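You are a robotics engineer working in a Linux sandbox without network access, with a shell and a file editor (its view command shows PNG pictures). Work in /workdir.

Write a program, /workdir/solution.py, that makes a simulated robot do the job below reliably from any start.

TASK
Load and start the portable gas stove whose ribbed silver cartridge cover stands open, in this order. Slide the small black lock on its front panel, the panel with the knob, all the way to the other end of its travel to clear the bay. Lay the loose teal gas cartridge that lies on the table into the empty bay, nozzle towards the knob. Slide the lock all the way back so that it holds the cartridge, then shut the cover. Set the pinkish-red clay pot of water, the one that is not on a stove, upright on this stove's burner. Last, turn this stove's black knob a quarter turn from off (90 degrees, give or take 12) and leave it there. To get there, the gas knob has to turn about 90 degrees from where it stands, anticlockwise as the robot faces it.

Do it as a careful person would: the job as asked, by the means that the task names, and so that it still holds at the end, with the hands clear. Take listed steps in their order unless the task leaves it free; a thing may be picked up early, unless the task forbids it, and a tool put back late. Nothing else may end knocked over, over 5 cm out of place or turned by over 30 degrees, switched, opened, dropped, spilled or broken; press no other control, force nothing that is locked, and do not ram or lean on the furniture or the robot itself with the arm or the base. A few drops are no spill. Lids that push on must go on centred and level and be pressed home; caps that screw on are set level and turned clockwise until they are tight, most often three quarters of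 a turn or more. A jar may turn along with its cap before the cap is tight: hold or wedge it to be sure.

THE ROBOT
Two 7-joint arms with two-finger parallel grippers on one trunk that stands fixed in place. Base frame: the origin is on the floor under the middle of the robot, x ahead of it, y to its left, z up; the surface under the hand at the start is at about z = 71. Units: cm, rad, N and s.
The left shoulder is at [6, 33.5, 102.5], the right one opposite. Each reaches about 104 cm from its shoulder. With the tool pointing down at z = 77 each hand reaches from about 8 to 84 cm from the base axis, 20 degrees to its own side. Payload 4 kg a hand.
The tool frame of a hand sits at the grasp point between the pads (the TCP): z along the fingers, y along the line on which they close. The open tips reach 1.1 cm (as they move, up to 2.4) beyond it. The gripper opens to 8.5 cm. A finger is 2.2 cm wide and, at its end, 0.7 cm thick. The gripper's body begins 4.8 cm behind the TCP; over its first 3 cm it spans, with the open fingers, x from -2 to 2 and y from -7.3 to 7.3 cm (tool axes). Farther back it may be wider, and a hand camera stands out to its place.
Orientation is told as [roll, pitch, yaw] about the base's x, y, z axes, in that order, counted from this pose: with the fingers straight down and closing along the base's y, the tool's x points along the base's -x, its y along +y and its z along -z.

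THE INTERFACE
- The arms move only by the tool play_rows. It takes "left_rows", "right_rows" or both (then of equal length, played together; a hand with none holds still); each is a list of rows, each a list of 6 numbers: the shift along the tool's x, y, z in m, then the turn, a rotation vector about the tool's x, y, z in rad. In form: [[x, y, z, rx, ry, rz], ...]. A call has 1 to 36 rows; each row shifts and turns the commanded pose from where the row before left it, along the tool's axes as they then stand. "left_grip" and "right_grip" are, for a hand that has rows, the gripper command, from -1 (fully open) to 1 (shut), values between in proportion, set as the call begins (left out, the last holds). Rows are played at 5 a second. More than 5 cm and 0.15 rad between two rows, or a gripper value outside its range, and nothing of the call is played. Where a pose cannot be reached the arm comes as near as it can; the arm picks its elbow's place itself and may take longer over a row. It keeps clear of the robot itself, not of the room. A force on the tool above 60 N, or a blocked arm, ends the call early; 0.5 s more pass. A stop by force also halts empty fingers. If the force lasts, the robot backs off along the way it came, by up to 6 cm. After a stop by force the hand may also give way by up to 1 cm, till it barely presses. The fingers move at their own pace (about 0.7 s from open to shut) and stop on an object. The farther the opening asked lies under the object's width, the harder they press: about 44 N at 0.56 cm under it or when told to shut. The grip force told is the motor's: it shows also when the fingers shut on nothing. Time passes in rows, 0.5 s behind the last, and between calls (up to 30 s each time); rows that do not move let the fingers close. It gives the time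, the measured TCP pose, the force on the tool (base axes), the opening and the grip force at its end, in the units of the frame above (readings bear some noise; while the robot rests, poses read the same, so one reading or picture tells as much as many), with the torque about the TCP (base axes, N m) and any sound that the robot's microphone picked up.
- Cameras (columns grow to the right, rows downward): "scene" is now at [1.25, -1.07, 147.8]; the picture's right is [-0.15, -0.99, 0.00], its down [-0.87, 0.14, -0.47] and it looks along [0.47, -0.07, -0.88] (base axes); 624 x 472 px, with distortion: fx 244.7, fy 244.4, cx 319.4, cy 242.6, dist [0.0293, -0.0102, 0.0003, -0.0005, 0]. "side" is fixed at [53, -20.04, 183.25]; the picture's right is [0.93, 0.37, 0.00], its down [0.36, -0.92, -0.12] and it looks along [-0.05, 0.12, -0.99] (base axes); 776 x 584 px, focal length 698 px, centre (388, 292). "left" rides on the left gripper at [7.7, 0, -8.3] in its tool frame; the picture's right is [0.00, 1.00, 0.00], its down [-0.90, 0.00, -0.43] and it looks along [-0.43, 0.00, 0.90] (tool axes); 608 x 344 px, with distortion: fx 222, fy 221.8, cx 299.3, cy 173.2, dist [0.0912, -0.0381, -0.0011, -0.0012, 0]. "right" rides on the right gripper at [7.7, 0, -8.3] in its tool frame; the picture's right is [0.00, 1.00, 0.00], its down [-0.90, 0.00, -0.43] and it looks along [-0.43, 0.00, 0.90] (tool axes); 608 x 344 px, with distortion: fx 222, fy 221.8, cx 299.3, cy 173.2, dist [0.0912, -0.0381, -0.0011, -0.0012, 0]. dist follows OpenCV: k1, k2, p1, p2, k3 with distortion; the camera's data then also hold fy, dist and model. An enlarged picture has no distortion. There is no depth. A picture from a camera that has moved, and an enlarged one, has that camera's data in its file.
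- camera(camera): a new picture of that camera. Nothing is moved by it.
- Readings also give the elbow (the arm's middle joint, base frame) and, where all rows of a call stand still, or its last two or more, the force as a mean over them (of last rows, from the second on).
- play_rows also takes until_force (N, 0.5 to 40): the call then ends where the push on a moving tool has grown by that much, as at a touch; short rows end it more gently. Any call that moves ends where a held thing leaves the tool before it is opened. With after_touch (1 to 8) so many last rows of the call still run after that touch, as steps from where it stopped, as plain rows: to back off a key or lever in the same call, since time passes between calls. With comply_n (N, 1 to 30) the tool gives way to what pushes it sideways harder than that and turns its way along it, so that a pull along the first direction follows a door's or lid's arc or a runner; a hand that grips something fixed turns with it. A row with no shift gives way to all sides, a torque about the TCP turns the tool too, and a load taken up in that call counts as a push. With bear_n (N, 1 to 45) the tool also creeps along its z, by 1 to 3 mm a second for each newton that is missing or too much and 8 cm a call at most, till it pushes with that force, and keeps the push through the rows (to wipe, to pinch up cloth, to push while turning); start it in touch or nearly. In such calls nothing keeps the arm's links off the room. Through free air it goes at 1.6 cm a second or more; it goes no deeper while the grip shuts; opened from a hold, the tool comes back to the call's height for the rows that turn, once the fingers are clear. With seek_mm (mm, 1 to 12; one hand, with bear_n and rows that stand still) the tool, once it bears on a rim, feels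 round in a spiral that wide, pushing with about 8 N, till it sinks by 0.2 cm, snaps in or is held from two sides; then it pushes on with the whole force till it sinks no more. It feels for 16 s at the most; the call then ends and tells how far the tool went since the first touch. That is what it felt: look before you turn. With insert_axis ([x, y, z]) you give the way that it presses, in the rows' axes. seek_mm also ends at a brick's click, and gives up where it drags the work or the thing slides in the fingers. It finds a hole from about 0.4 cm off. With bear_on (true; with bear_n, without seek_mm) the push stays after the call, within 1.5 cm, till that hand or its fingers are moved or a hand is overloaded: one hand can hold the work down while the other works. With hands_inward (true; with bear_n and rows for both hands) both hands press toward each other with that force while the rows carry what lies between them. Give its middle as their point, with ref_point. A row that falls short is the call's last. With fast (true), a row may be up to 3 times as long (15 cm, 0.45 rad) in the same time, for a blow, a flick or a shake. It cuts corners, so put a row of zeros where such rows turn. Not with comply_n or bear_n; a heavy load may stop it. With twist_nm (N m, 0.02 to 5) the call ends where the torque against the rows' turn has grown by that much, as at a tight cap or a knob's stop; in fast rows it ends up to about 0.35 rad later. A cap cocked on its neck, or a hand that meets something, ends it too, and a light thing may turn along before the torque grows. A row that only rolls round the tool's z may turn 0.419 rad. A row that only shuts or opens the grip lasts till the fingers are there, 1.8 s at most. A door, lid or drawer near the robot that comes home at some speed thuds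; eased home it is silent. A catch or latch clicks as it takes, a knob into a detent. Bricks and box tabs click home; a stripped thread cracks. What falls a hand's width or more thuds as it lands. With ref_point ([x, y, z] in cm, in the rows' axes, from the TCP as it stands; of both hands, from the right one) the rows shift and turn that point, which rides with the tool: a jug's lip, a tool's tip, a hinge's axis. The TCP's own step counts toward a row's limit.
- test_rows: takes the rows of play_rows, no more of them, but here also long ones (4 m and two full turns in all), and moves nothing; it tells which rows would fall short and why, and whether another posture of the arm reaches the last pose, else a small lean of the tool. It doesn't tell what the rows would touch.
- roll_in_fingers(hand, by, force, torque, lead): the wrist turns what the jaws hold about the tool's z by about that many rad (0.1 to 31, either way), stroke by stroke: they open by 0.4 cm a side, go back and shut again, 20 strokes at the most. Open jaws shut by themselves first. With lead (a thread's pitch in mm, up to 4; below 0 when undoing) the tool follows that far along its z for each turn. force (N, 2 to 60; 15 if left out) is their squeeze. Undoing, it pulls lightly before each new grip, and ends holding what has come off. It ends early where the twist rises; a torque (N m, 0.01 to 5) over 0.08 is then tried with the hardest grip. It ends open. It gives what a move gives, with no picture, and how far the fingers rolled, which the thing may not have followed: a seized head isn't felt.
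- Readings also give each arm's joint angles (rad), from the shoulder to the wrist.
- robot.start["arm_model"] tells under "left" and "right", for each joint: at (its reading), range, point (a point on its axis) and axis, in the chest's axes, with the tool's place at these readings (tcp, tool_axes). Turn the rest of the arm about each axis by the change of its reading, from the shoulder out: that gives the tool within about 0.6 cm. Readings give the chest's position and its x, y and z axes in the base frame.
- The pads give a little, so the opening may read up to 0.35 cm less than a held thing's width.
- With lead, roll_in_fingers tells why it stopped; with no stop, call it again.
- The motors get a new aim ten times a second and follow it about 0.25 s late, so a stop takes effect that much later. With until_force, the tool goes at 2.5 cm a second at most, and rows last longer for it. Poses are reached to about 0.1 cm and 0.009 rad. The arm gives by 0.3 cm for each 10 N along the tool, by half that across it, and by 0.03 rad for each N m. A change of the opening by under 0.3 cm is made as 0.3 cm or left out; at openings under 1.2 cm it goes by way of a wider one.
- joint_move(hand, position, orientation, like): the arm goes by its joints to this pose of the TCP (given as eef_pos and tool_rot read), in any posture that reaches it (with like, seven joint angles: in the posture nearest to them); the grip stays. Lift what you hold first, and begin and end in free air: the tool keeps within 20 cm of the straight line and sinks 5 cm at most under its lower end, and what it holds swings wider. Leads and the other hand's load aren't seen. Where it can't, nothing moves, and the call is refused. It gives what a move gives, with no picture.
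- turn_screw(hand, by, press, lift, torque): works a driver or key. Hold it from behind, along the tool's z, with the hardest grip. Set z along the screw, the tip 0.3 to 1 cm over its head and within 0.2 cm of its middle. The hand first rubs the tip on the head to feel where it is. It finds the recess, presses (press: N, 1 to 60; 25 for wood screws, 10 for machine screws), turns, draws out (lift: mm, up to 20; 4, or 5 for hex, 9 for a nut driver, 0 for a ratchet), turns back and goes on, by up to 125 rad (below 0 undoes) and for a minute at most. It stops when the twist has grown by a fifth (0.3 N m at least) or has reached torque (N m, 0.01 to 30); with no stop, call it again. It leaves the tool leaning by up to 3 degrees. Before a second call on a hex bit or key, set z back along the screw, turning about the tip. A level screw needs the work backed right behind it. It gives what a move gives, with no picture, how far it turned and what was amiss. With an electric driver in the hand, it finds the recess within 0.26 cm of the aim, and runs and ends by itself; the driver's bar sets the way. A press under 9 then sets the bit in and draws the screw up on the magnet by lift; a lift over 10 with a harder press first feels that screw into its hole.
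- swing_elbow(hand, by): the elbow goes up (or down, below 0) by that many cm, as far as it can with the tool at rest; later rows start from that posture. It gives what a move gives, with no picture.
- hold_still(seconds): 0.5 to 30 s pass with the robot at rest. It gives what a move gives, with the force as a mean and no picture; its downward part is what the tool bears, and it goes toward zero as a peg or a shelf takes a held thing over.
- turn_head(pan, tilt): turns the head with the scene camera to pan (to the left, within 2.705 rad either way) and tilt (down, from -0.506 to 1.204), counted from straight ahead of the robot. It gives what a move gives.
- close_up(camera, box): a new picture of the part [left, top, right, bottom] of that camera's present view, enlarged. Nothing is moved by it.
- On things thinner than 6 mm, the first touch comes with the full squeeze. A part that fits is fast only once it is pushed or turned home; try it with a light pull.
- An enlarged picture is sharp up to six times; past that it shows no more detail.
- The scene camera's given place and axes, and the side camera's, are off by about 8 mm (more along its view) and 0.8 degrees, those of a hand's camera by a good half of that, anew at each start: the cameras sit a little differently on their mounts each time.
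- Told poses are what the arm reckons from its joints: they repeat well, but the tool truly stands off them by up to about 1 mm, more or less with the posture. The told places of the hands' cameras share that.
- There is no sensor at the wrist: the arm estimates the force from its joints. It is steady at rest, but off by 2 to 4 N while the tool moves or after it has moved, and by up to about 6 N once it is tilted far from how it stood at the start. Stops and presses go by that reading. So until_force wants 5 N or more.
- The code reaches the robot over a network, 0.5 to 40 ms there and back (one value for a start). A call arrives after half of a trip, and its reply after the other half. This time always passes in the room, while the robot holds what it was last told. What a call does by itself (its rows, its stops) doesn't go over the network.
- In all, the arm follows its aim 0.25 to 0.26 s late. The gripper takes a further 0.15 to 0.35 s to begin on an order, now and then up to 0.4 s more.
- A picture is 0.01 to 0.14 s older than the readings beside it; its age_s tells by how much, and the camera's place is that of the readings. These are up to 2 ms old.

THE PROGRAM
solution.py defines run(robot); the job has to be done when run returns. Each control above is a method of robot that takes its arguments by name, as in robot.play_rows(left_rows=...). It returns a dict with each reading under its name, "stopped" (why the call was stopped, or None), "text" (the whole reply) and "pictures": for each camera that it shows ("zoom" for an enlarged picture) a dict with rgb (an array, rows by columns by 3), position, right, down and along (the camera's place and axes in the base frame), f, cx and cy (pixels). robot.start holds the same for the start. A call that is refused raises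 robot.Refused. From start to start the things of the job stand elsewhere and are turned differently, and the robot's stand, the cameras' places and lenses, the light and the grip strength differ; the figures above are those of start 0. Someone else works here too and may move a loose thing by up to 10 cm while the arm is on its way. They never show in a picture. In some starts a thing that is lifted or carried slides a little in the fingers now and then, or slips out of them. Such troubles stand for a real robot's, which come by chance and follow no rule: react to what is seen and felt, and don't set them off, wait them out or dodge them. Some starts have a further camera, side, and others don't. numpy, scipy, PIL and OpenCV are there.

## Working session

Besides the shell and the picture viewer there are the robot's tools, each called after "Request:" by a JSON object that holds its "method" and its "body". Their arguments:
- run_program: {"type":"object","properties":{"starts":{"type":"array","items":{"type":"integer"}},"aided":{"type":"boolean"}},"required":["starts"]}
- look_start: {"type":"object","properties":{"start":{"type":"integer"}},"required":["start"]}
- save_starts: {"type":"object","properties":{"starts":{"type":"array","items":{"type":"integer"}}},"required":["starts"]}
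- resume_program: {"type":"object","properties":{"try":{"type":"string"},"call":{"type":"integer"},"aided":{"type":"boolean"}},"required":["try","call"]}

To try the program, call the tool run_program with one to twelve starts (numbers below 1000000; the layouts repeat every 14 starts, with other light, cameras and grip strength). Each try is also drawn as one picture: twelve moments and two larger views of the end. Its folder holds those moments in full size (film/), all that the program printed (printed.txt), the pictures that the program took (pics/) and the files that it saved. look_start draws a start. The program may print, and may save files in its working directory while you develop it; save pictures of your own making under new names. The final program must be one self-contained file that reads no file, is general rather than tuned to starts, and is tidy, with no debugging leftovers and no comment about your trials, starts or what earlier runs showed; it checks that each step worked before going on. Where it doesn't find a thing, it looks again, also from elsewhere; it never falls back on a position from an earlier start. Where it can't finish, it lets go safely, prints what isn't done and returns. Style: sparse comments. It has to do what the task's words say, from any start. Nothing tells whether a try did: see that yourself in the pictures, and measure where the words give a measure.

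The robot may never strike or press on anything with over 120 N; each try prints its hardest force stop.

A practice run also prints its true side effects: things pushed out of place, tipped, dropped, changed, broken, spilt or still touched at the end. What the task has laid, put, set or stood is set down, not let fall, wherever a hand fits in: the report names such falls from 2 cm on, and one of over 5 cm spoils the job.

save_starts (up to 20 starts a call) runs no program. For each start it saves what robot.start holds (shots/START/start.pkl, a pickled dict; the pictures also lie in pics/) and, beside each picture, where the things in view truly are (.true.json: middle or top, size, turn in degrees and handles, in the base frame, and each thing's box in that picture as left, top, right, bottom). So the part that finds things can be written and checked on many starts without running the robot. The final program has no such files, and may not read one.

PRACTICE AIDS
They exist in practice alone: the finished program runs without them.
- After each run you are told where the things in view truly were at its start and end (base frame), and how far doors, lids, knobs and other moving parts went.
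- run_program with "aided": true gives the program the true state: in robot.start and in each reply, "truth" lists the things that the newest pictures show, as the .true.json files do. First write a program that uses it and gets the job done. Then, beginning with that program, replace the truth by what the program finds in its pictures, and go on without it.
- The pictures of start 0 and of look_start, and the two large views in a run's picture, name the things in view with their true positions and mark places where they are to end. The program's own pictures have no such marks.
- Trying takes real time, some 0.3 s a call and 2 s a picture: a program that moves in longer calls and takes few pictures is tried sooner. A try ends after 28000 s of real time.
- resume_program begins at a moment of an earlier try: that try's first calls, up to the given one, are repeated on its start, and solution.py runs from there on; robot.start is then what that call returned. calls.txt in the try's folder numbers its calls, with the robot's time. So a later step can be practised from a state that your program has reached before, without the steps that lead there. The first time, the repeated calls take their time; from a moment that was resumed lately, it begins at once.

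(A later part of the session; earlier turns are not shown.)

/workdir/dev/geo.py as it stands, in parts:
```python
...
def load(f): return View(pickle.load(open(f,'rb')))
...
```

View /tmp/a.png

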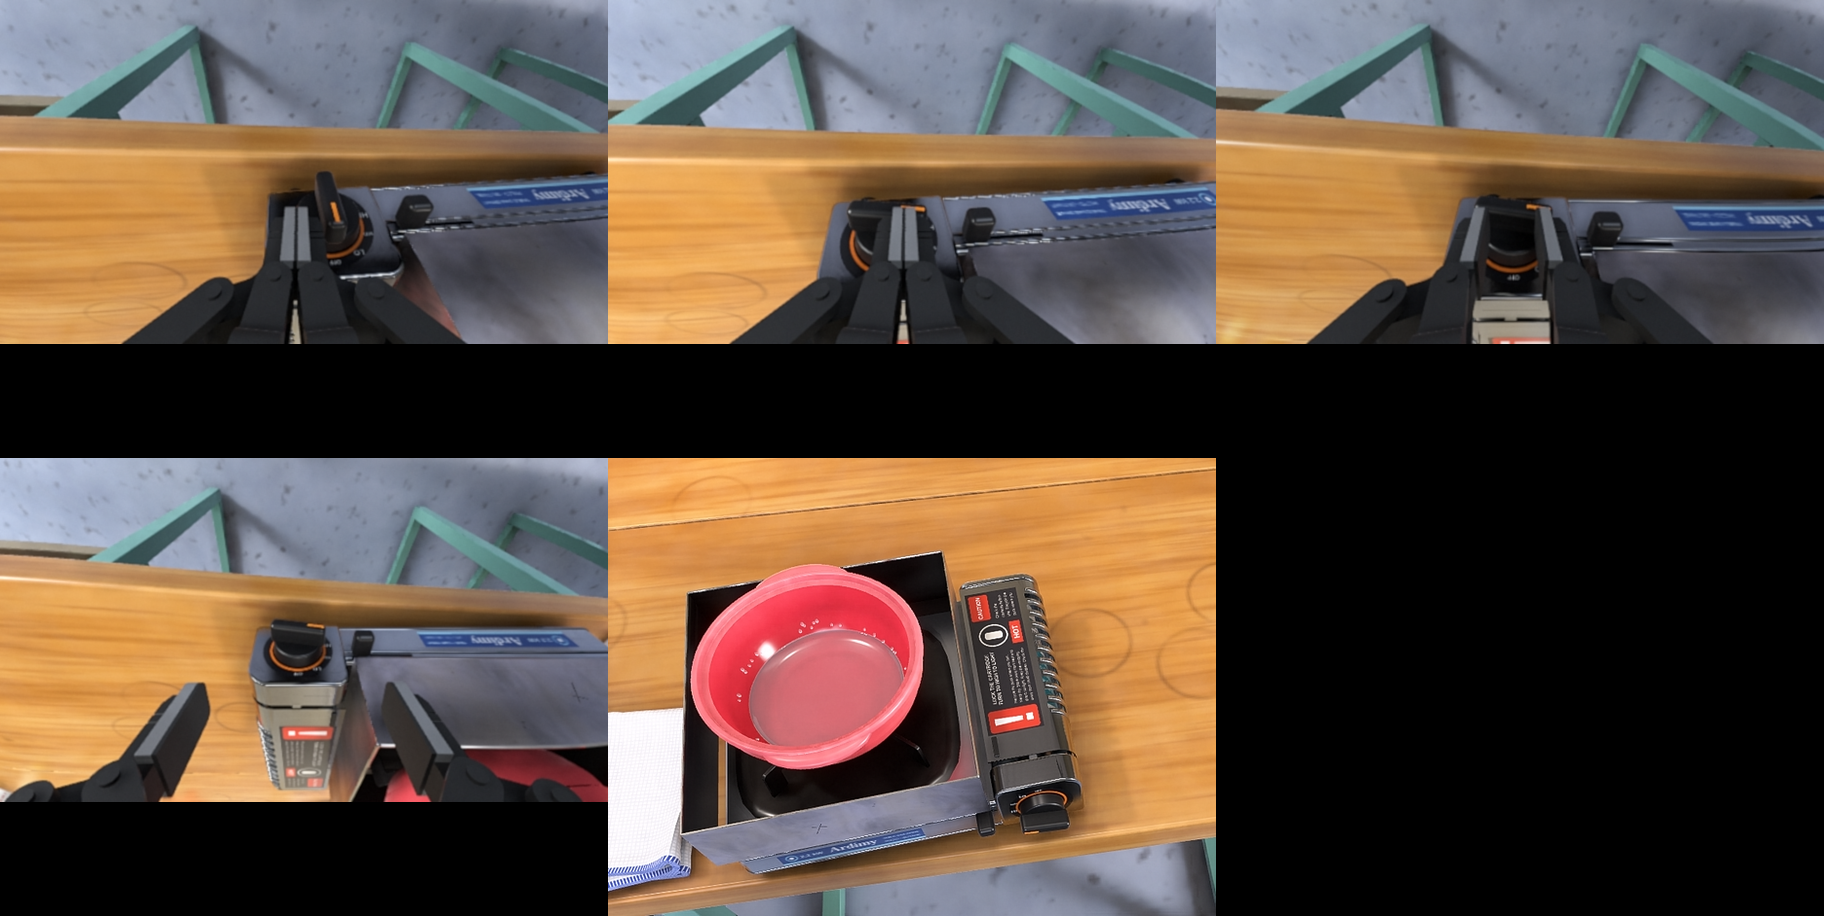

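```bash
cd /workdir; ls . dev runs; cat dev/base.py dev/e0.py dev/e4.py
```

```text
.:
dev
pics
runs
shots
solution.py
start0

dev:
base.py
e0.py
e1.py
e2.py
e3.py
e4.py
fit2d.py
geo.py
kin.py
model.py
mont.py
p1.py
p2.py
p3.py
views.py

runs:
002_start0
003_start0
004_start0
005_start0
006_start0
007_start0
008_start0
import numpy as np, cv2, pickle
from scipy.spatial.transform import Rotation as Rot
R0=np.diag([-1.,1.,-1.])
def rot_of(rpy): return Rot.from_euler('xyz',rpy).as_matrix()@R0
def rpy_of(R): return Rot.from_matrix(R@R0.T).as_euler('xyz')
def unit(v):
    v=np.asarray(v,float); return v/np.linalg.norm(v)
def frame(z,x):
    z=unit(z); x=np.asarray(x,float); x=unit(x-z*(x@z)); return np.column_stack([x,np.cross(z,x),z])
class B:
    def __init__(s,robot):
        s.r=robot; s.last=robot.start; s.n=0; s.log=[]; s.cmd={h:s.pose(h) for h in ('left','right')}
    def pose(s,h):
        return np.array(s.last[h+'_eef_pos'],float), rot_of(s.last[h+'_tool_rot'])
    def rows(s,p,R,way,step=4.0,ang=0.13):
        out=[]
        for q,Q in way:
            q=np.asarray(q,float)
            w=Rot.from_matrix(R.T@Q).as_rotvec()
            n=max(1,int(np.ceil(max(np.linalg.norm(q-p)/step,np.linalg.norm(w)/ang))))
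            d=(q-p)/n; dR=Rot.from_rotvec(w/n).as_matrix()
            for i in range(n):
                out.append([*(R.T@d/100),*(w/n)]); R=R@dR
            p=q;R=Q
        return [[float(x) for x in r] for r in out]
    def go(s,h,way,grip=None,step=4.0,ang=0.13,rest=0,**kw):
        p,R=s.cmd[h]
        rows=s.rows(p,R,way,step,ang)+[[0.]*6]*rest
        for i in range(0,len(rows),36):
            a={h+'_rows':rows[i:i+36]}
            if grip is not None: a[h+'_grip']=grip
            s.last=s.r.play_rows(**a,**kw)
            if s.last['stopped']: break
        p,R=s.pose(h)
        s.cmd[h]=(p,R) if s.last['stopped'] else (np.array(way[-1][0],float),way[-1][1])
        snd=[l for l in s.last['text'].split('\n') if 'sound' in l or 'hear' in l]
        if snd: print(snd)
        print(h,'t',s.last['clock'],'at',p,'err',np.round(p-way[-1][0],2),round(float(np.linalg.norm(Rot.from_matrix(R.T@way[-1][1]).as_rotvec())),3),'F',s.last[h+'_contact_force'],'M',s.last[h+'_moment'],'w',s.last[h+'_gripper_width'],s.last[h+'_grip_force'],'q',s.last[h+'_joint angles'],'stop',s.last['stopped'])
        return s.last
    def grip(s,h,g,n=1):
        s.last=s.r.play_rows(**{h+'_rows':[[0.]*6]*n,h+'_grip':g})
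        print(h,'grip',g,s.last[h+'_gripper_width'],s.last[h+'_grip_force'],s.last[h+'_contact_force'])
        return s.last
    def test(s,h,way):
        p,R=s.pose(h)
        rows=s.rows(p,R,way,400,3)
        t=s.r.test_rows(**{h+'_rows':rows}); print('TEST',t['text']); return t
    def pic(s,cam,name,box=None):
        r=s.r.camera(camera=cam) if box is None else s.r.close_up(camera=cam,box=box)
        p=r['pictures'][cam if box is None else 'zoom']
        cv2.imwrite(name+'.png',p['rgb'][...,::-1]); pickle.dump(p,open(name+'.pkl','wb'))
        return p
CAMP=np.array([7.7,0,-8.3]); CAMR=np.array([[0,1,0],[-.903,0,-.430],[-.430,0,.903]]).T
def campose(c,target,down):
    z=unit(np.asarray(target,float)-c); d=np.asarray(down,float); d=unit(d-z*(d@z))
    C=np.column_stack([np.cross(d,z),d,z]); R=C@CAMR.T
    U,_,V=np.linalg.svd(R); R=U@V
    return np.asarray(c,float)-R@CAMP,R
PS=np.radians(4.5);S=Rot.from_euler('z',PS).as_matrix();O=np.array([48.7,21.2-0.0,71])+S@[0,-17.2,0]
def W(*p): return np.asarray(p,float)@S.T+O
def Rx(a): return Rot.from_euler('x',a,degrees=True).as_matrix()
def Ry(a): return Rot.from_euler('y',a,degrees=True).as_matrix()
def Rz(a): return Rot.from_euler('z',a,degrees=True).as_matrix()
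def G(w): return 1-w/4.26
def tiplen(op): return 1.1+np.sqrt(5.715**2-(op/2-.5)**2)-4.3
def tr(b,*names):
    r=b.r.camera(camera='side')
    for t in r['truth'] if isinstance(r['truth'],list) else r['truth']['things']:
        if any(n in t['name'] for n in names): print('   TRUE',t['name'],{k:t[k] for k in ('centre','now','yaw','tilt') if k in t})
def lock(b,v0,v1):
    R=S@Ry(-38)@R0; op=2.7; back=-R[:,2]*tiplen(op)
    b.go('right',[(W(-18,v0,18)+back,R),(W(-14.4,v0,5.2)+back-R[:,2]*4,R)],grip=G(op))
    b.go('right',[(W(-14.4,v0,5.2)+back,R)],step=1,until_force=8,rest=2)
    b.pic('right','lock%d'%v0)
    sg=np.sign(v1-v0)
    for x in (1,2,3,4,4.6,4.9,5.2):
        b.go('right',[(W(-14.4,v0+sg*x,5.2)+back,R)],step=.5,rest=2)
        if b.last['stopped'] or abs(b.last['right_contact_force'][1])>12: break
    tr(b,'lock','gas stove')
    b.go('right',[(W(-14.4,v1,5.2)+back,R),(W(-14.4,v1,5.2)+back-R[:,2]*4,R),(W(-18,v1,18)+back,R)],step=2)
def run(robot):
    b=B(robot)
    print(robot.start['right_eef_pos'], robot.start['right_gripper_width'])
    t=b.test('right',[(np.array([110,0,80.]),R0)]); print({k:v for k,v in t.items()})
    b.grip('right',1,4)
    def kp(a,roll,gap=0.6):
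        R=S@Rx(roll)@Ry(-15)@R0
        q=Rx(-a)@[0,-gap,1.7]
        tip=W(-15.6,q[1],5.13+q[2])
        return tip-R[:,2]*2.4-R[:,1]*0.65,R
    p,R=kp(0,5,1.5)
    b.go('right',[(p-R[:,2]*5,R),(p,R)],step=2)
    b.pic('right','k0')
    for a in (0,10,20,30,45,60,70,80,85,90):
        b.go('right',[kp(a,5)],step=.2,rest=2)
        tr(b,'knob','gas stove')
    b.pic('right','k1')
    p,R=kp(90,5,3)
    b.go('right',[(p,R)],step=1);tr(b,'knob','gas stove')
    R=S@Ry(-15)@R0
    b.go('right',[(W(-15.6,0,5.73+1)-R[:,2]*tiplen(2.5),R)],grip=G(2.5),rest=3)
    b.go('right',[(W(-15.6,0,5.73-.5)-R[:,2]*tiplen(2.5),R)],step=.1,until_force=6); print(b.last['text'])
    tr(b,'knob','gas stove')
    b.pic('right','k3')
    b.go('right',[(W(-18,0,14),R)],step=1)
    b.grip('right',-1,4)
    b.pic('right','k2');tr(b,'knob','gas stove')
    b.go('right',[(W(-22,0,25),R),(np.array([40,-30,100]),R0)])
    b.pic('scene','s3',[170,150,330,285])
    b.go('right',[(np.array([60,-30,125]),R0)]);print(b.last['text'])
    b.cmd['right']=b.pose('right')
    p,R=b.pose('right')
    b.go('right',[(p-[10,0,10],R)])
```

```bash
cd /workdir; cat dev/geo.py dev/kin.py dev/model.py dev/mont.py; cat dev/e1.py dev/e2.py dev/e3.py
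```

```text
exec(open('/workdir/dev/base.py').read())
from scipy.optimize import least_squares
class View:
    def __init__(s,p):
        s.rgb=p['rgb']; s.c0=np.array(p['position'],float)
        M=np.column_stack([p['right'],p['down'],p['along']]); U,_,V=np.linalg.svd(M); s.R0=U@V
        s.K=np.array([[p['f'],0,p['cx']-.5],[0,p.get('fy',p['f']),p['cy']-.5],[0,0,1.]]); s.d=np.array(p.get('dist',np.zeros(5)),float)
        s.fix(np.zeros(6))
    def fix(s,e):
        s.c=s.c0+s.R0@e[:3]; s.R=s.R0@Rot.from_rotvec(e[3:]).as_matrix()
    def norm(s,uv):
        return cv2.undistortPoints(np.asarray(uv,float).reshape(-1,1,2),s.K,s.d).reshape(-1,2)
    def rays(s,uv):
        n=s.norm(uv); d=np.c_[n,np.ones(len(n))]@s.R.T; return d/np.linalg.norm(d,axis=1)[:,None]
    def proj(s,P):
        q=(np.asarray(P,float).reshape(-1,3)-s.c)@s.R
        x,y=q[:,0]/q[:,2],q[:,1]/q[:,2]; r=x*x+y*y; k1,k2,p1,p2,_=s.d
        g=1+k1*r+k2*r*r
        return np.c_[(x*g+2*p1*x*y+p2*(r+2*x*x))*s.K[0,0]+s.K[0,2],(y*g+p1*(r+2*y*y)+2*p2*x*y)*s.K[1,1]+s.K[1,2]]
    def onz(s,uv,z):
        d=s.rays(uv); return s.c+d*((z-s.c[2])/d[:,2])[:,None]
def load(f): return View(pickle.load(open(f,'rb')))
def tri(obs):
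    A=np.zeros((3,3));b=np.zeros(3)
    for v,uv in obs:
        d=v.rays([uv])[0]; M=np.eye(3)-np.outer(d,d); A+=M;b+=M@v.c
    P=np.linalg.solve(A,b)
    return P,[np.round(v.proj(P)[0]-uv,1) for v,uv in obs]
exec(open('/workdir/dev/geo.py').read())
class Kin:
    def __init__(s,start,h):
        m=start['arm_model'][h]; s.q0=np.array(m['at']); s.lim=np.array(m['range']); c=np.array(start['chest position'])
        s.pt=np.array(m['point'])+c; s.ax=np.array(m['axis']); s.ax/=np.linalg.norm(s.ax,axis=1)[:,None]
        s.p0=np.array(m['tcp'])+c; s.R0=np.array(m['tool_axes']).T
    def fk(s,q,all=False):
        R=np.eye(3);t=np.zeros(3);P=[];A=[]
        for i in range(7):
            P.append(R@s.pt[i]+t);A.append(R@s.ax[i])
            r=cv2.Rodrigues(s.ax[i]*(q[i]-s.q0[i]))[0]
            t=t+R@(s.pt[i]-r@s.pt[i]);R=R@r
        p=R@s.p0+t
        return (p,R@s.R0,np.array(P),np.array(A))
    def ik(s,p,R,q,it=60):
        q=np.array(q,float)
        for _ in range(it):
            a,Ra,P,A=s.fk(q)
            e=np.r_[(p-a)/30,cv2.Rodrigues(R@Ra.T)[0].ravel()]
            if np.linalg.norm(e)<1e-3: return q,True
            J=np.vstack([np.cross(A,a-P).T/30,A.T])
            for _ in range(3):
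                d=J.T@np.linalg.solve(J@J.T+1e-3*np.eye(6),e)
                hit=((q<=s.lim[:,0])&(d<0))|((q>=s.lim[:,1])&(d>0))
                if not hit.any(): break
                J[:,hit]=0
            d*=min(1,.4/np.abs(d).max())
            q=np.clip(q+d,s.lim[:,0],s.lim[:,1])
        return q,False
exec(open('/workdir/dev/geo.py').read())
E0=np.array([0.1016, -0.4169, 0.7802, -0.0092, 0.0032, 0.0012])
def L(n,run='004_start0',e=E0):
    v=load(f'/workdir/runs/{run}/{n}.pkl'); v.fix(e); return v
PS=np.radians(4.5);S=Rot.from_euler('z',PS).as_matrix();O=np.array([48.7,21.2,71])
def W(p): return np.asarray(p,float)@S.T+O
def ortho(v,axis,val,ra,rb,s=30,gam=.7):
    a,b=[k for k in range(3) if k!=axis]
    A,Bb=np.meshgrid(np.arange(ra[0]*s,ra[1]*s)/s,np.arange(rb[0]*s,rb[1]*s)/s)
    P=np.zeros(A.shape+(3,));P[...,a]=A;P[...,b]=Bb;P[...,axis]=val
    m=v.proj(W(P.reshape(-1,3))).reshape(*A.shape,2).astype(np.float32)
    w=cv2.remap(v.rgb,m[...,0],m[...,1],cv2.INTER_CUBIC); w=(255*(w/255)**gam).astype(np.uint8)
    for k in range(ra[0],ra[1]):
        w[::5,(k-ra[0])*s]=(0,255,0) if k%5 else (255,0,0)
        if k%2==0: cv2.putText(w,str(k),((k-ra[0])*s+2,10),0,.35,(255,255,0))
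    for k in range(rb[0],rb[1]):
        w[(k-rb[0])*s,::5]=(0,255,0) if k%5 else (255,0,0)
        if k%2==0: cv2.putText(w,str(k),(2,(k-rb[0])*s+10),0,.35,(255,255,0))
    return w
def show(ims,cols,out='/tmp/a.png'):
    H=max(i.shape[0] for i in ims);Wd=max(i.shape[1] for i in ims)
    M=np.zeros((H*((len(ims)+cols-1)//cols),Wd*cols,3),np.uint8)
    for j,i in enumerate(ims): M[(j//cols)*H:(j//cols)*H+i.shape[0],(j%cols)*Wd:(j%cols)*Wd+i.shape[1]]=i
    cv2.imwrite(out,M[...,::-1])
import sys
from PIL import Image
def mont(out,files,cols=2,w=None):
    ims=[Image.open(f).convert('RGB') for f in files]
    if w: ims=[i.resize((w,int(i.height*w/i.width)),Image.LANCZOS) for i in ims]
    W=max(i.width for i in ims);H=max(i.height for i in ims)
    M=Image.new('RGB',(W*cols,H*((len(ims)+cols-1)//cols)))
    for j,i in enumerate(ims): M.paste(i,((j%cols)*W,(j//cols)*H))
    M.save(out); print(M.size,[i.size for i in ims])
if __name__=='__main__':
    mont(sys.argv[1],sys.argv[4:],int(sys.argv[2]),int(sys.argv[3]) or None)
def run(robot):
    b=B(robot)
    b.go('left',[([35,45,112],R0)])
    lock(b,5.45,9.65)
    c=np.array([52.8,-17,74.2]); a=np.array([-1.,0,0]); s=-7.8; d=1.3
    g=c+a*s+[0,0,d]
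    b.go('right',[([40,-5,95],R0),(g+[0,0,12],R0)],grip=-1)
    b.pic('right','pre')
    b.go('right',[(g,R0)],step=2,until_force=10)
    b.grip('right',1,2)
    b.pic('right','held0')
    b.go('right',[(g+[0,0,15],R0)],step=2,rest=3)
    b.pic('right','held1');tr(b,'gas cartridge')
    al=12;th=20
    Rc=S@Ry(-al); R=Rc@Rx(th)@R0
    # nose tip place
    def pose(nose):
        ax=Rc@[1,0,0]
        return nose+ax*(10.15-s)-R[:,2]*d,R
    nose=W(-9.3,-.3,4.2)
    up=S@[0,-.2,1]
    b.go('right',[pose(nose+up*16),pose(nose+up*9)],step=3,rest=2)
    b.pic('right','over'); b.pic('side','s_over',[330,150,530,320]);tr(b,'gas cartridge')
    for h in (5,3,2,1.5,1,.5,0):
        b.go('right',[pose(nose+up*h)],step=.5,until_force=7,rest=2)
        if b.last['stopped']: break
    b.pic('right','in'); b.pic('scene','s_in',[240,160,360,275]);tr(b,'gas cartridge','gas stove','cover')
    b.grip('right',G(6.9),5)
    b.pic('right','rel');tr(b,'gas cartridge','gas stove','cover')
    p,R=b.pose('right')
    b.go('right',[(p+up*12,R)],step=1.5,until_force=8)
    b.pic('right','out');tr(b,'gas cartridge','gas stove','cover')
def cover_tip(a,along=5.0,out=0.0):
    # a: opening angle in degrees; point on the plate's outer face
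    q=Rx(a)@[0,along,4.72+out]
    return W(1.0,-4.17+q[1],4.2+q[2])
def run(robot):
    b=B(robot)
    b.go('right',[(W(-10,0,24),R0)])
    b.pic('right','loaded')
    lock(b,9.65,5.45)
    b.go('right',[(W(-8,0,24),R0)],grip=1)
    b.pic('right','locked')
    def cp(a,out,roll):
        R=S@Rx(roll)@R0
        return cover_tip(a,out=out)-R[:,2]*2.4,R
    p,R=cp(100,2.5,40)
    b.go('right',[(p+[0,0,10],R),(p,R)])
    tr(b,'cover')
    for a in (90,75,60,45,30,15,5,0,-2,-4):
        b.go('right',[cp(a,0.5,25+15*a/100)],step=.7,rest=2)
        tr(b,'cover','gas stove')
        if a in(60,0): b.pic('scene','cov%d'%a,[240,160,360,275])
        if b.last['right_contact_force'][2]>8: break
    p,R=b.pose('right')
    b.go('right',[(p+[0,0,12],R),(W(-8,0,24),R0)],grip=1)
    tr(b,'cover','gas stove','lock','gas cartridge')
    b.grip('right',-1,4)
    b.pic('right','shut')
    b.pic('scene','shut_scene',[170,165,330,285])
    c=np.array([81.6,-16.5,75])
    for i,(cam,d,box) in enumerate([((62,-16.5,106),(1,0,0),[200,100,400,230]),((52,-20,86),(1,0,0),[200,100,400,230]),((70,-40,100),(0,1,0),[200,100,400,230])]):
        if i==2: 
            p,R=campose(np.array([76,4,100.]),c,(0.2,-1,0))
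        else: p,R=campose(np.array(cam,float),c,d)
        b.go('right',[(p+[0,0,6],R),(p,R)],rest=2)
        b.pic('right',f'pot{i}');b.pic('right',f'potz{i}',box)
def run(robot):
    b=B(robot)
    c=np.array([81.6,-16.5,71]); az=-110
    def pp(c,az,lean=12,r=8.9,w=5.4):
        R=Rz(az+90)@Rx(lean)@R0
        return c+Rz(az)@[r,0,w],R
    p,R=pp(c,az)
    b.go('right',[(np.array([62,-18,95]),R0),(p-R[:,2]*8,R)],grip=G(4))
    b.go('right',[(p,R)],step=1,until_force=8)
    b.grip('right',1,3)
    tr(b,'pot');b.pic('right','g0')
    for h in (1,2,4,17):
        b.go('right',[(p+[0,0,h],R)],step=1,rest=4)
        tr(b,'pot')
    b.pic('right','g1')
    c2=W(0,17.2,9.9)
    p2,R2=pp(c2,az)
    b.go('right',[(p2+[0,0,7.1],R2)],step=2,rest=4); tr(b,'pot')
    b.pic('right','g2');b.pic('scene','s2',[170,150,330,285])
    for h in (2,1,.5,0,-.3):
        b.go('right',[(p2+[0,0,h],R2)],step=.5,rest=3); tr(b,'pot')
    b.grip('right',G(4),5); tr(b,'pot','gas stove')
    b.go('right',[(p2-R2[:,2]*8,R2),(W(-20,0,20),R0)],step=2)
    tr(b,'pot','gas stove')
    b.grip('right',1,4)
    def kp(a,roll,gap=0.6):
        R=S@Rx(roll)@Ry(-30)@R0
        q=Rx(-a)@[0,-gap,1.75]
        n=Rx(-a)@[0,1,0]
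        tip=W(-15.5,q[1],5.13+q[2])
        return tip-R[:,2]*2.4-R[:,1]*0.65,R
    p,R=kp(0,25,1.4)
    b.go('right',[(p-R[:,2]*5,R),(p,R)],step=2)
    b.pic('right','k0')
    for a in (0,15,30,45,60,70,80,90):
        b.go('right',[kp(a,25-a*.4)],step=.2,rest=2)
        tr(b,'knob','gas stove')
    b.pic('right','k1')
    p,R=kp(90,-11,3)
    b.go('right',[(p,R),(p-R[:,2]*7,R)],step=1)
    b.grip('right',-1,4)
    b.pic('right','k2');tr(b,'knob','gas stove')
    b.pic('scene','s3',[170,150,330,285])
```

```bash
cd /workdir; cat runs/008_start0/calls.txt | tail -40 | cut -c1-200; sed -e "s/ q \[[^]]*\]//" runs/008_start0/printed.txt | cut -c1-260 | head -70; python - <<'E'
import json
d=json.load(open('shots/0/pics/000_side.true.json')) if True else None
for t in (d if isinstance(d,list) else d['things']): print(t)
E
```

```text
127 155.1 s camera
128 155.1 s test_rows
129 157.8 s play_rows
130 159.7 s play_rows
131 159.8 s camera
132 161.7 s play_rows
133 161.8 s camera
134 163.1 s play_rows
135 163.1 s camera
136 164.5 s play_rows
137 164.5 s camera
138 165.8 s play_rows
139 165.9 s camera
140 167.4 s play_rows
141 167.4 s camera
142 169.0 s play_rows
143 169.0 s camera
144 170.3 s play_rows
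145 170.4 s camera
146 171.7 s play_rows
147 171.7 s camera
148 172.9 s play_rows
149 172.9 s camera
150 174.1 s play_rows
151 174.1 s camera
152 174.1 s camera
153 175.3 s play_rows
154 175.3 s camera
155 176.7 s play_rows
156 179.4 s play_rows
157 179.4 s camera
158 179.4 s camera
159 181.2 s play_rows
160 183.3 s play_rows
161 183.3 s camera
162 183.4 s camera
163 186.8 s play_rows
164 186.9 s close_up
165 189.2 s play_rows
166 191.3 s play_rows
[30.0, 2.48, 91.18] 4.01
TEST right hand would fall short: row 1 (row 1: joint 4 at its end (1 is at the shoulder); short by 40.6 cm and 0.0 rad; no clear posture reaches the last pose from here)
{'stopped': None, 'text': 'right hand would fall short: row 1 (row 1: joint 4 at its end (1 is at the shoulder); short by 40.6 cm and 0.0 rad; no clear posture reaches the last pose from here)', 'right hand would fall short': 'row 1 (row 1: joint 4 at its end 
right grip 1 0.0 35.2 [1.0, 0.1, -0.1]
right t 159.7 at [34.04  0.45 79.99] err [-0.02  0.01 -0.09] 0.004 F [1.0, -1.2, 1.2] M [0.09, 0.19, 0.0] w 0.0 35.2 stop None
right t 161.7 at [33.96  1.26 80.1 ] err [-0.03 -0.08  0.02] 0.004 F [1.0, -4.8, 3.4] M [0.27, 0.06, -0.04] w 0.0 35.6 stop None
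   TRUE gas knob {'centre': [35.9, 3.0, 76.1], 'now': 1.4}
   TRUE gas stove {'centre': [49.0, 16.4, 76.0], 'yaw': -86.0, 'tilt': 0}
right t 163.1 at [33.93  1.5  80.14] err [-0.04 -0.14 -0.02] 0.004 F [1.3, -4.6, 3.1] M [0.3, 0.08, -0.02] w 0.0 35.4 stop None
   TRUE gas knob {'centre': [35.9, 3.0, 76.1], 'now': 2.3}
   TRUE gas stove {'centre': [49.0, 16.4, 76.0], 'yaw': -86.0, 'tilt': 0}
right t 164.5 at [33.9   1.97 80.19] err [-0.04  0.02  0.  ] 0.003 F [0.9, -2.4, 1.5] M [0.17, -0.13, -0.1] w 0.0 35.2 stop None
   TRUE gas knob {'centre': [35.9, 3.0, 76.1], 'now': 15.5}
   TRUE gas stove {'centre': [49.0, 16.4, 76.0], 'yaw': -86.0, 'tilt': 0}
right t 165.8 at [33.87  2.26 80.15] err [-0.05 -0.   -0.  ] 0.003 F [0.0, -2.6, 2.2] M [0.06, -0.18, 0.01] w 0.0 35.5 stop None
   TRUE gas knob {'centre': [35.9, 3.0, 76.1], 'now': 23.2}
   TRUE gas stove {'centre': [49.0, 16.4, 76.0], 'yaw': -86.0, 'tilt': 0}
right t 167.4 at [33.82  2.71 79.96] err [-0.06  0.   -0.05] 0.003 F [0.9, -1.4, 1.8] M [0.01, 0.01, -0.02] w 0.0 35.1 stop None
   TRUE gas knob {'centre': [35.9, 3.0, 76.1], 'now': 39.8}
   TRUE gas stove {'centre': [49.0, 16.4, 76.0], 'yaw': -86.0, 'tilt': 0}
right t 169.0 at [33.76  3.1  79.7 ] err [-0.09 -0.   -0.05] 0.003 F [0.9, -1.1, 0.4] M [0.01, 0.04, -0.07] w 0.0 35.2 stop None
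   TRUE gas knob {'centre': [35.9, 3.0, 76.1], 'now': 57.3}
   TRUE gas stove {'centre': [49.0, 16.4, 76.0], 'yaw': -86.0, 'tilt': 0}
right t 170.3 at [33.8   3.33 79.5 ] err [-0.04  0.01 -0.03] 0.002 F [1.4, -0.9, 2.5] M [0.0, 0.07, -0.09] w 0.0 35.1 stop None
   TRUE gas knob {'centre': [35.9, 3.0, 76.1], 'now': 67.2}
   TRUE gas stove {'centre': [49.0, 16.4, 76.0], 'yaw': -86.0, 'tilt': 0}
right t 171.7 at [33.77  3.47 79.32] err [-0.05 -0.03  0.05] 0.002 F [1.5, -0.7, 3.0] M [-0.03, 0.08, -0.07] w 0.0 35.1 stop None
   TRUE gas knob {'centre': [35.9, 3.0, 76.1], 'now': 75.6}
   TRUE gas stove {'centre': [49.0, 16.4, 76.0], 'yaw': -86.0, 'tilt': 0}
right t 172.9 at [33.77  3.5  79.29] err [-0.05 -0.07  0.16] 0.003 F [0.8, -3.0, 6.0] M [-0.07, 0.08, -0.06] w 0.0 35.5 stop None
   TRUE gas knob {'centre': [35.9, 3.0, 76.1], 'now': 77.1}
   TRUE gas stove {'centre': [49.0, 16.4, 76.0], 'yaw': -86.0, 'tilt': 0}
right t 174.1 at [33.79  3.51 79.23] err [-0.02 -0.12  0.25] 0.003 F [0.6, -3.6, 9.7] M [-0.03, 0.12, -0.08] w 0.0 35.2 stop None
   TRUE gas knob {'centre': [35.9, 3.0, 76.1], 'now': 79.7}
   TRUE gas stove {'centre': [49.0, 16.4, 76.0], 'yaw': -86.0, 'tilt': 0}
right t 175.3 at [33.72  3.61 81.31] err [-0.09 -0.02 -0.07] 0.003 F [-0.1, 0.2, -1.6] M [0.07, -0.19, -0.23] w 0.0 34.9 stop None
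   TRUE gas knob {'centre': [35.9, 3.0, 76.1], 'now': 79.7}
   TRUE gas stove {'centre': [49.0, 16.4, 76.0], 'yaw': -86.0, 'tilt': 0}
right t 176.7 at [33.83  2.72 80.06] err [-0.03 -0.06 -0.05] 0.003 F [-0.4, 0.2, 0.6] M [-0.07, 0.02, 0.01] w 2.47 0.0 stop None
right t 179.4 at [33.8   2.78 79.34] err [-0.06  0.    0.73] 0.003 F [0.7, -0.8, 2.3] M [-0.1, 0.06, -0.07] w 2.47 0.0 stop stopped in row 11 (right hand): the force on the tool changed by as much as was asked; the commanded pose now lies on the row's line, as
clock: 179.4
left_eef_pos: [35.01, 45.02, 112.03]
left_tool_rot: [0.0, 0.0, 0.0]
left_contact_force: [-0.9, 0.3, -1.2]
left_moment: [-0.05, -0.17, -0.08]
left_gripper_width: 8.52
left_grip_force: 0.1
left_joint angles: [-1.597, 0.454, -1.775, 1.595, 0.445, 1.639, 2.974]
left_elbow: [4.2, 50.89, 140.62]
right_eef_pos: [33.8, 2.78, 79.34]
right_tool_rot: [-0.002, -0.264, 0.078]
right_contact_force: [0.7, -0.8, 2.3]
right_moment: [-0.1, 0.06, -0.07]
right_gripper_width: 2.47
right_grip_force: 0.0
right_joint angles: [1.251, 0.637, 0.274, 2.0, 0.152, 0.377, 2.042]
right_elbow: [14.5, -9.29, 136.19]
right joints allow a turn about the tool's z of: [2.618, -1.92]
chest position: [0.0, -0.0, 102.46]
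chest axes: [[1.0, 0.0, 0.0], [0.0, 1.0, 0.0], [0.0, 0.0, 1.0]]
head pan, tilt: [-0.155, 1.08]
stopped in row 11 (right hand): the force on the tool changed by as much as was asked; the commanded pose now lies on the row's line, as far along as the tool got
   TRUE gas knob {'centre': [35.9, 3.0, 76.1], 'now': 79.8}
   TRUE gas stove {'centre': [49.0, 16.4, 76.0], 'yaw': -86.0, 'tilt': 0}
right t 181.2 at [32.15  2.6  85.01] err [ 0.05 -0.04  0.01] 0.006 F [1.5, 0.0, -0.2] M [-0.02, 0.21, -0.19] w 2.47 0.1 stop None
right grip -1 8.52 0.0 [1.4, -0.3, -0.1]
   TRUE gas knob {'centre': [35.9, 3.0, 76.1], 'now': 79.8}
   TRUE gas stove {'centre': [49.0, 16.4, 76.0], 'yaw': -86.0, 'tilt': 0}
right t 186.8 at [ 40.05 -30.03  99.92] err [ 0.05 -0.03 -0.08] 0.007 F [1.0, 1.5, 0.2] M [-0.19, 0.05, -0.1] w 8.52 0.1 stop None
right t 189.2 at [ 57.19 -29.95 120.98] err [-2.81  0.05 -4.02] 0.006 F [0.1, -1.3, -1.0] M [0.17, -0.01, -0.12] w 8.52 0.0 stop None
{'name': 'cartridge lock', 'centre': [43.9, 6.1, 78.2], 'handles': [[35.4, 8.4, 76.5]], 'moves': 'slides', 'axis': [0.08, -1.0, 0.0], 'now': 4.2, 'shut_open': [0.0, 4.2], 'box': [348, 163, 509, 249]}
{'name': 'gas cartridge', 'centre': [52.8, -17.0, 74.2], 'size': [6.4, 6.4, 20.3], 'yaw': -90.0, 'tilt': 90, 'foot_top_z': [71.0, 77.4], 'box': [336, 326, 466, 404]}
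{'name': 'first stove cartridge bay', 'top': [51.1, 4.2, 72.9], 'size': [7.2, 21.2], 'yaw': -86.0}
{'name': 'cartridge cover', 'centre': [51.8, -4.2, 77.3], 'handles': [[51.7, -4.5, 75.3]], 'moves': 'turns', 'axis': [1.0, 0.08, 0.0], 'pivot': [50.4, -0.1, 75.2], 'now': 100.0, 'shut_open': [0.0, 100.0], 'box': [359, 238, 494, 308]}
{'name': 'clay pot', 'centre': [81.6, -16.5, 74.5], 'size': [22.3, 19.2, 7.1], 'yaw': -175.0, 'tilt': 0, 'foot_top_z': [71.0, 78.1], 'box': [505, 360, 653, 497]}
{'name': 'first stove burner', 'top': [48.7, 21.2, 80.9], 'size': [14.0, 14.0], 'yaw': -86.0}
{'name': 'gas knob', 'centre': [36.0, 2.9, 76.1], 'handles': [[35.1, 2.9, 76.1]], 'moves': 'turns', 'axis': [-1.0, -0.08, 0.0], 'pivot': [37.1, 3.0, 76.1], 'now': 0.0, 'shut_open': [0.0, 100.0], 'box': [336, 190, 353, 217]}
{'name': 'wind guard', 'centre': [48.7, 21.2, 80.9], 'size': [25.0, 26.6, 6.9], 'yaw': -86.0, 'tilt': 0, 'foot_top_z': [77.5, 84.4], 'box': [356, 29, 575, 222]}
{'name': 'gas stove', 'centre': [49.0, 16.4, 76.0], 'size': [33.2, 25.7, 9.9], 'yaw': -86.0, 'tilt': 0, 'foot_top_z': [71.0, 80.9], 'box': [345, 48, 550, 279]}
{'name': 'folded hand towel', 'centre': [46.1, 43.1, 72.2], 'corners': [[55.1, 38.2, 72.2], [55.9, 47.9, 72.1], [36.7, 48.3, 71.3], [36.8, 38.3, 71.3]], 'top_z': 74.5, 'own_corners': [[36.7, 48.3, 71.3], [36.6, 47.5, 71.9], [35.7, 46.6, 72.4], [37.3, 48.3, 73.0]], 'lies_open': 0.27, 'box': [472, 0, 556, 45]}
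```

```bash
cd /workdir; python dev/mont.py /tmp/a.png 2 800 runs/008_start0/k0.png runs/008_start0/k1.png runs/008_start0/k3.png runs/008_start0/k2.png; ls runs/008_start0 runs/008_start0/film shots/0/pics
```

```text
(1600, 904) [(800, 452), (800, 452), (800, 452), (800, 452)]
runs/008_start0:
calls.txt
film
film.png
k0.pkl
k0.png
k1.pkl
k1.png
k2.pkl
k2.png
k3.pkl
k3.png
pics
printed.txt
s3.pkl
s3.png
solution.py

runs/008_start0/film:
00_113s.png
01_121s.png
02_128s.png
03_128s.png
04_139s.png
05_147s.png
06_155s.png
07_164s.png
08_174s.png
09_174s.png
10_183s.png
11_191s.png

shots/0/pics:
000_left.json
000_left.png
000_left.true.json
000_right.json
000_right.png
000_right.true.json
000_scene.json
000_scene.png
000_scene.true.json
000_side.json
000_side.png
000_side.true.json
```

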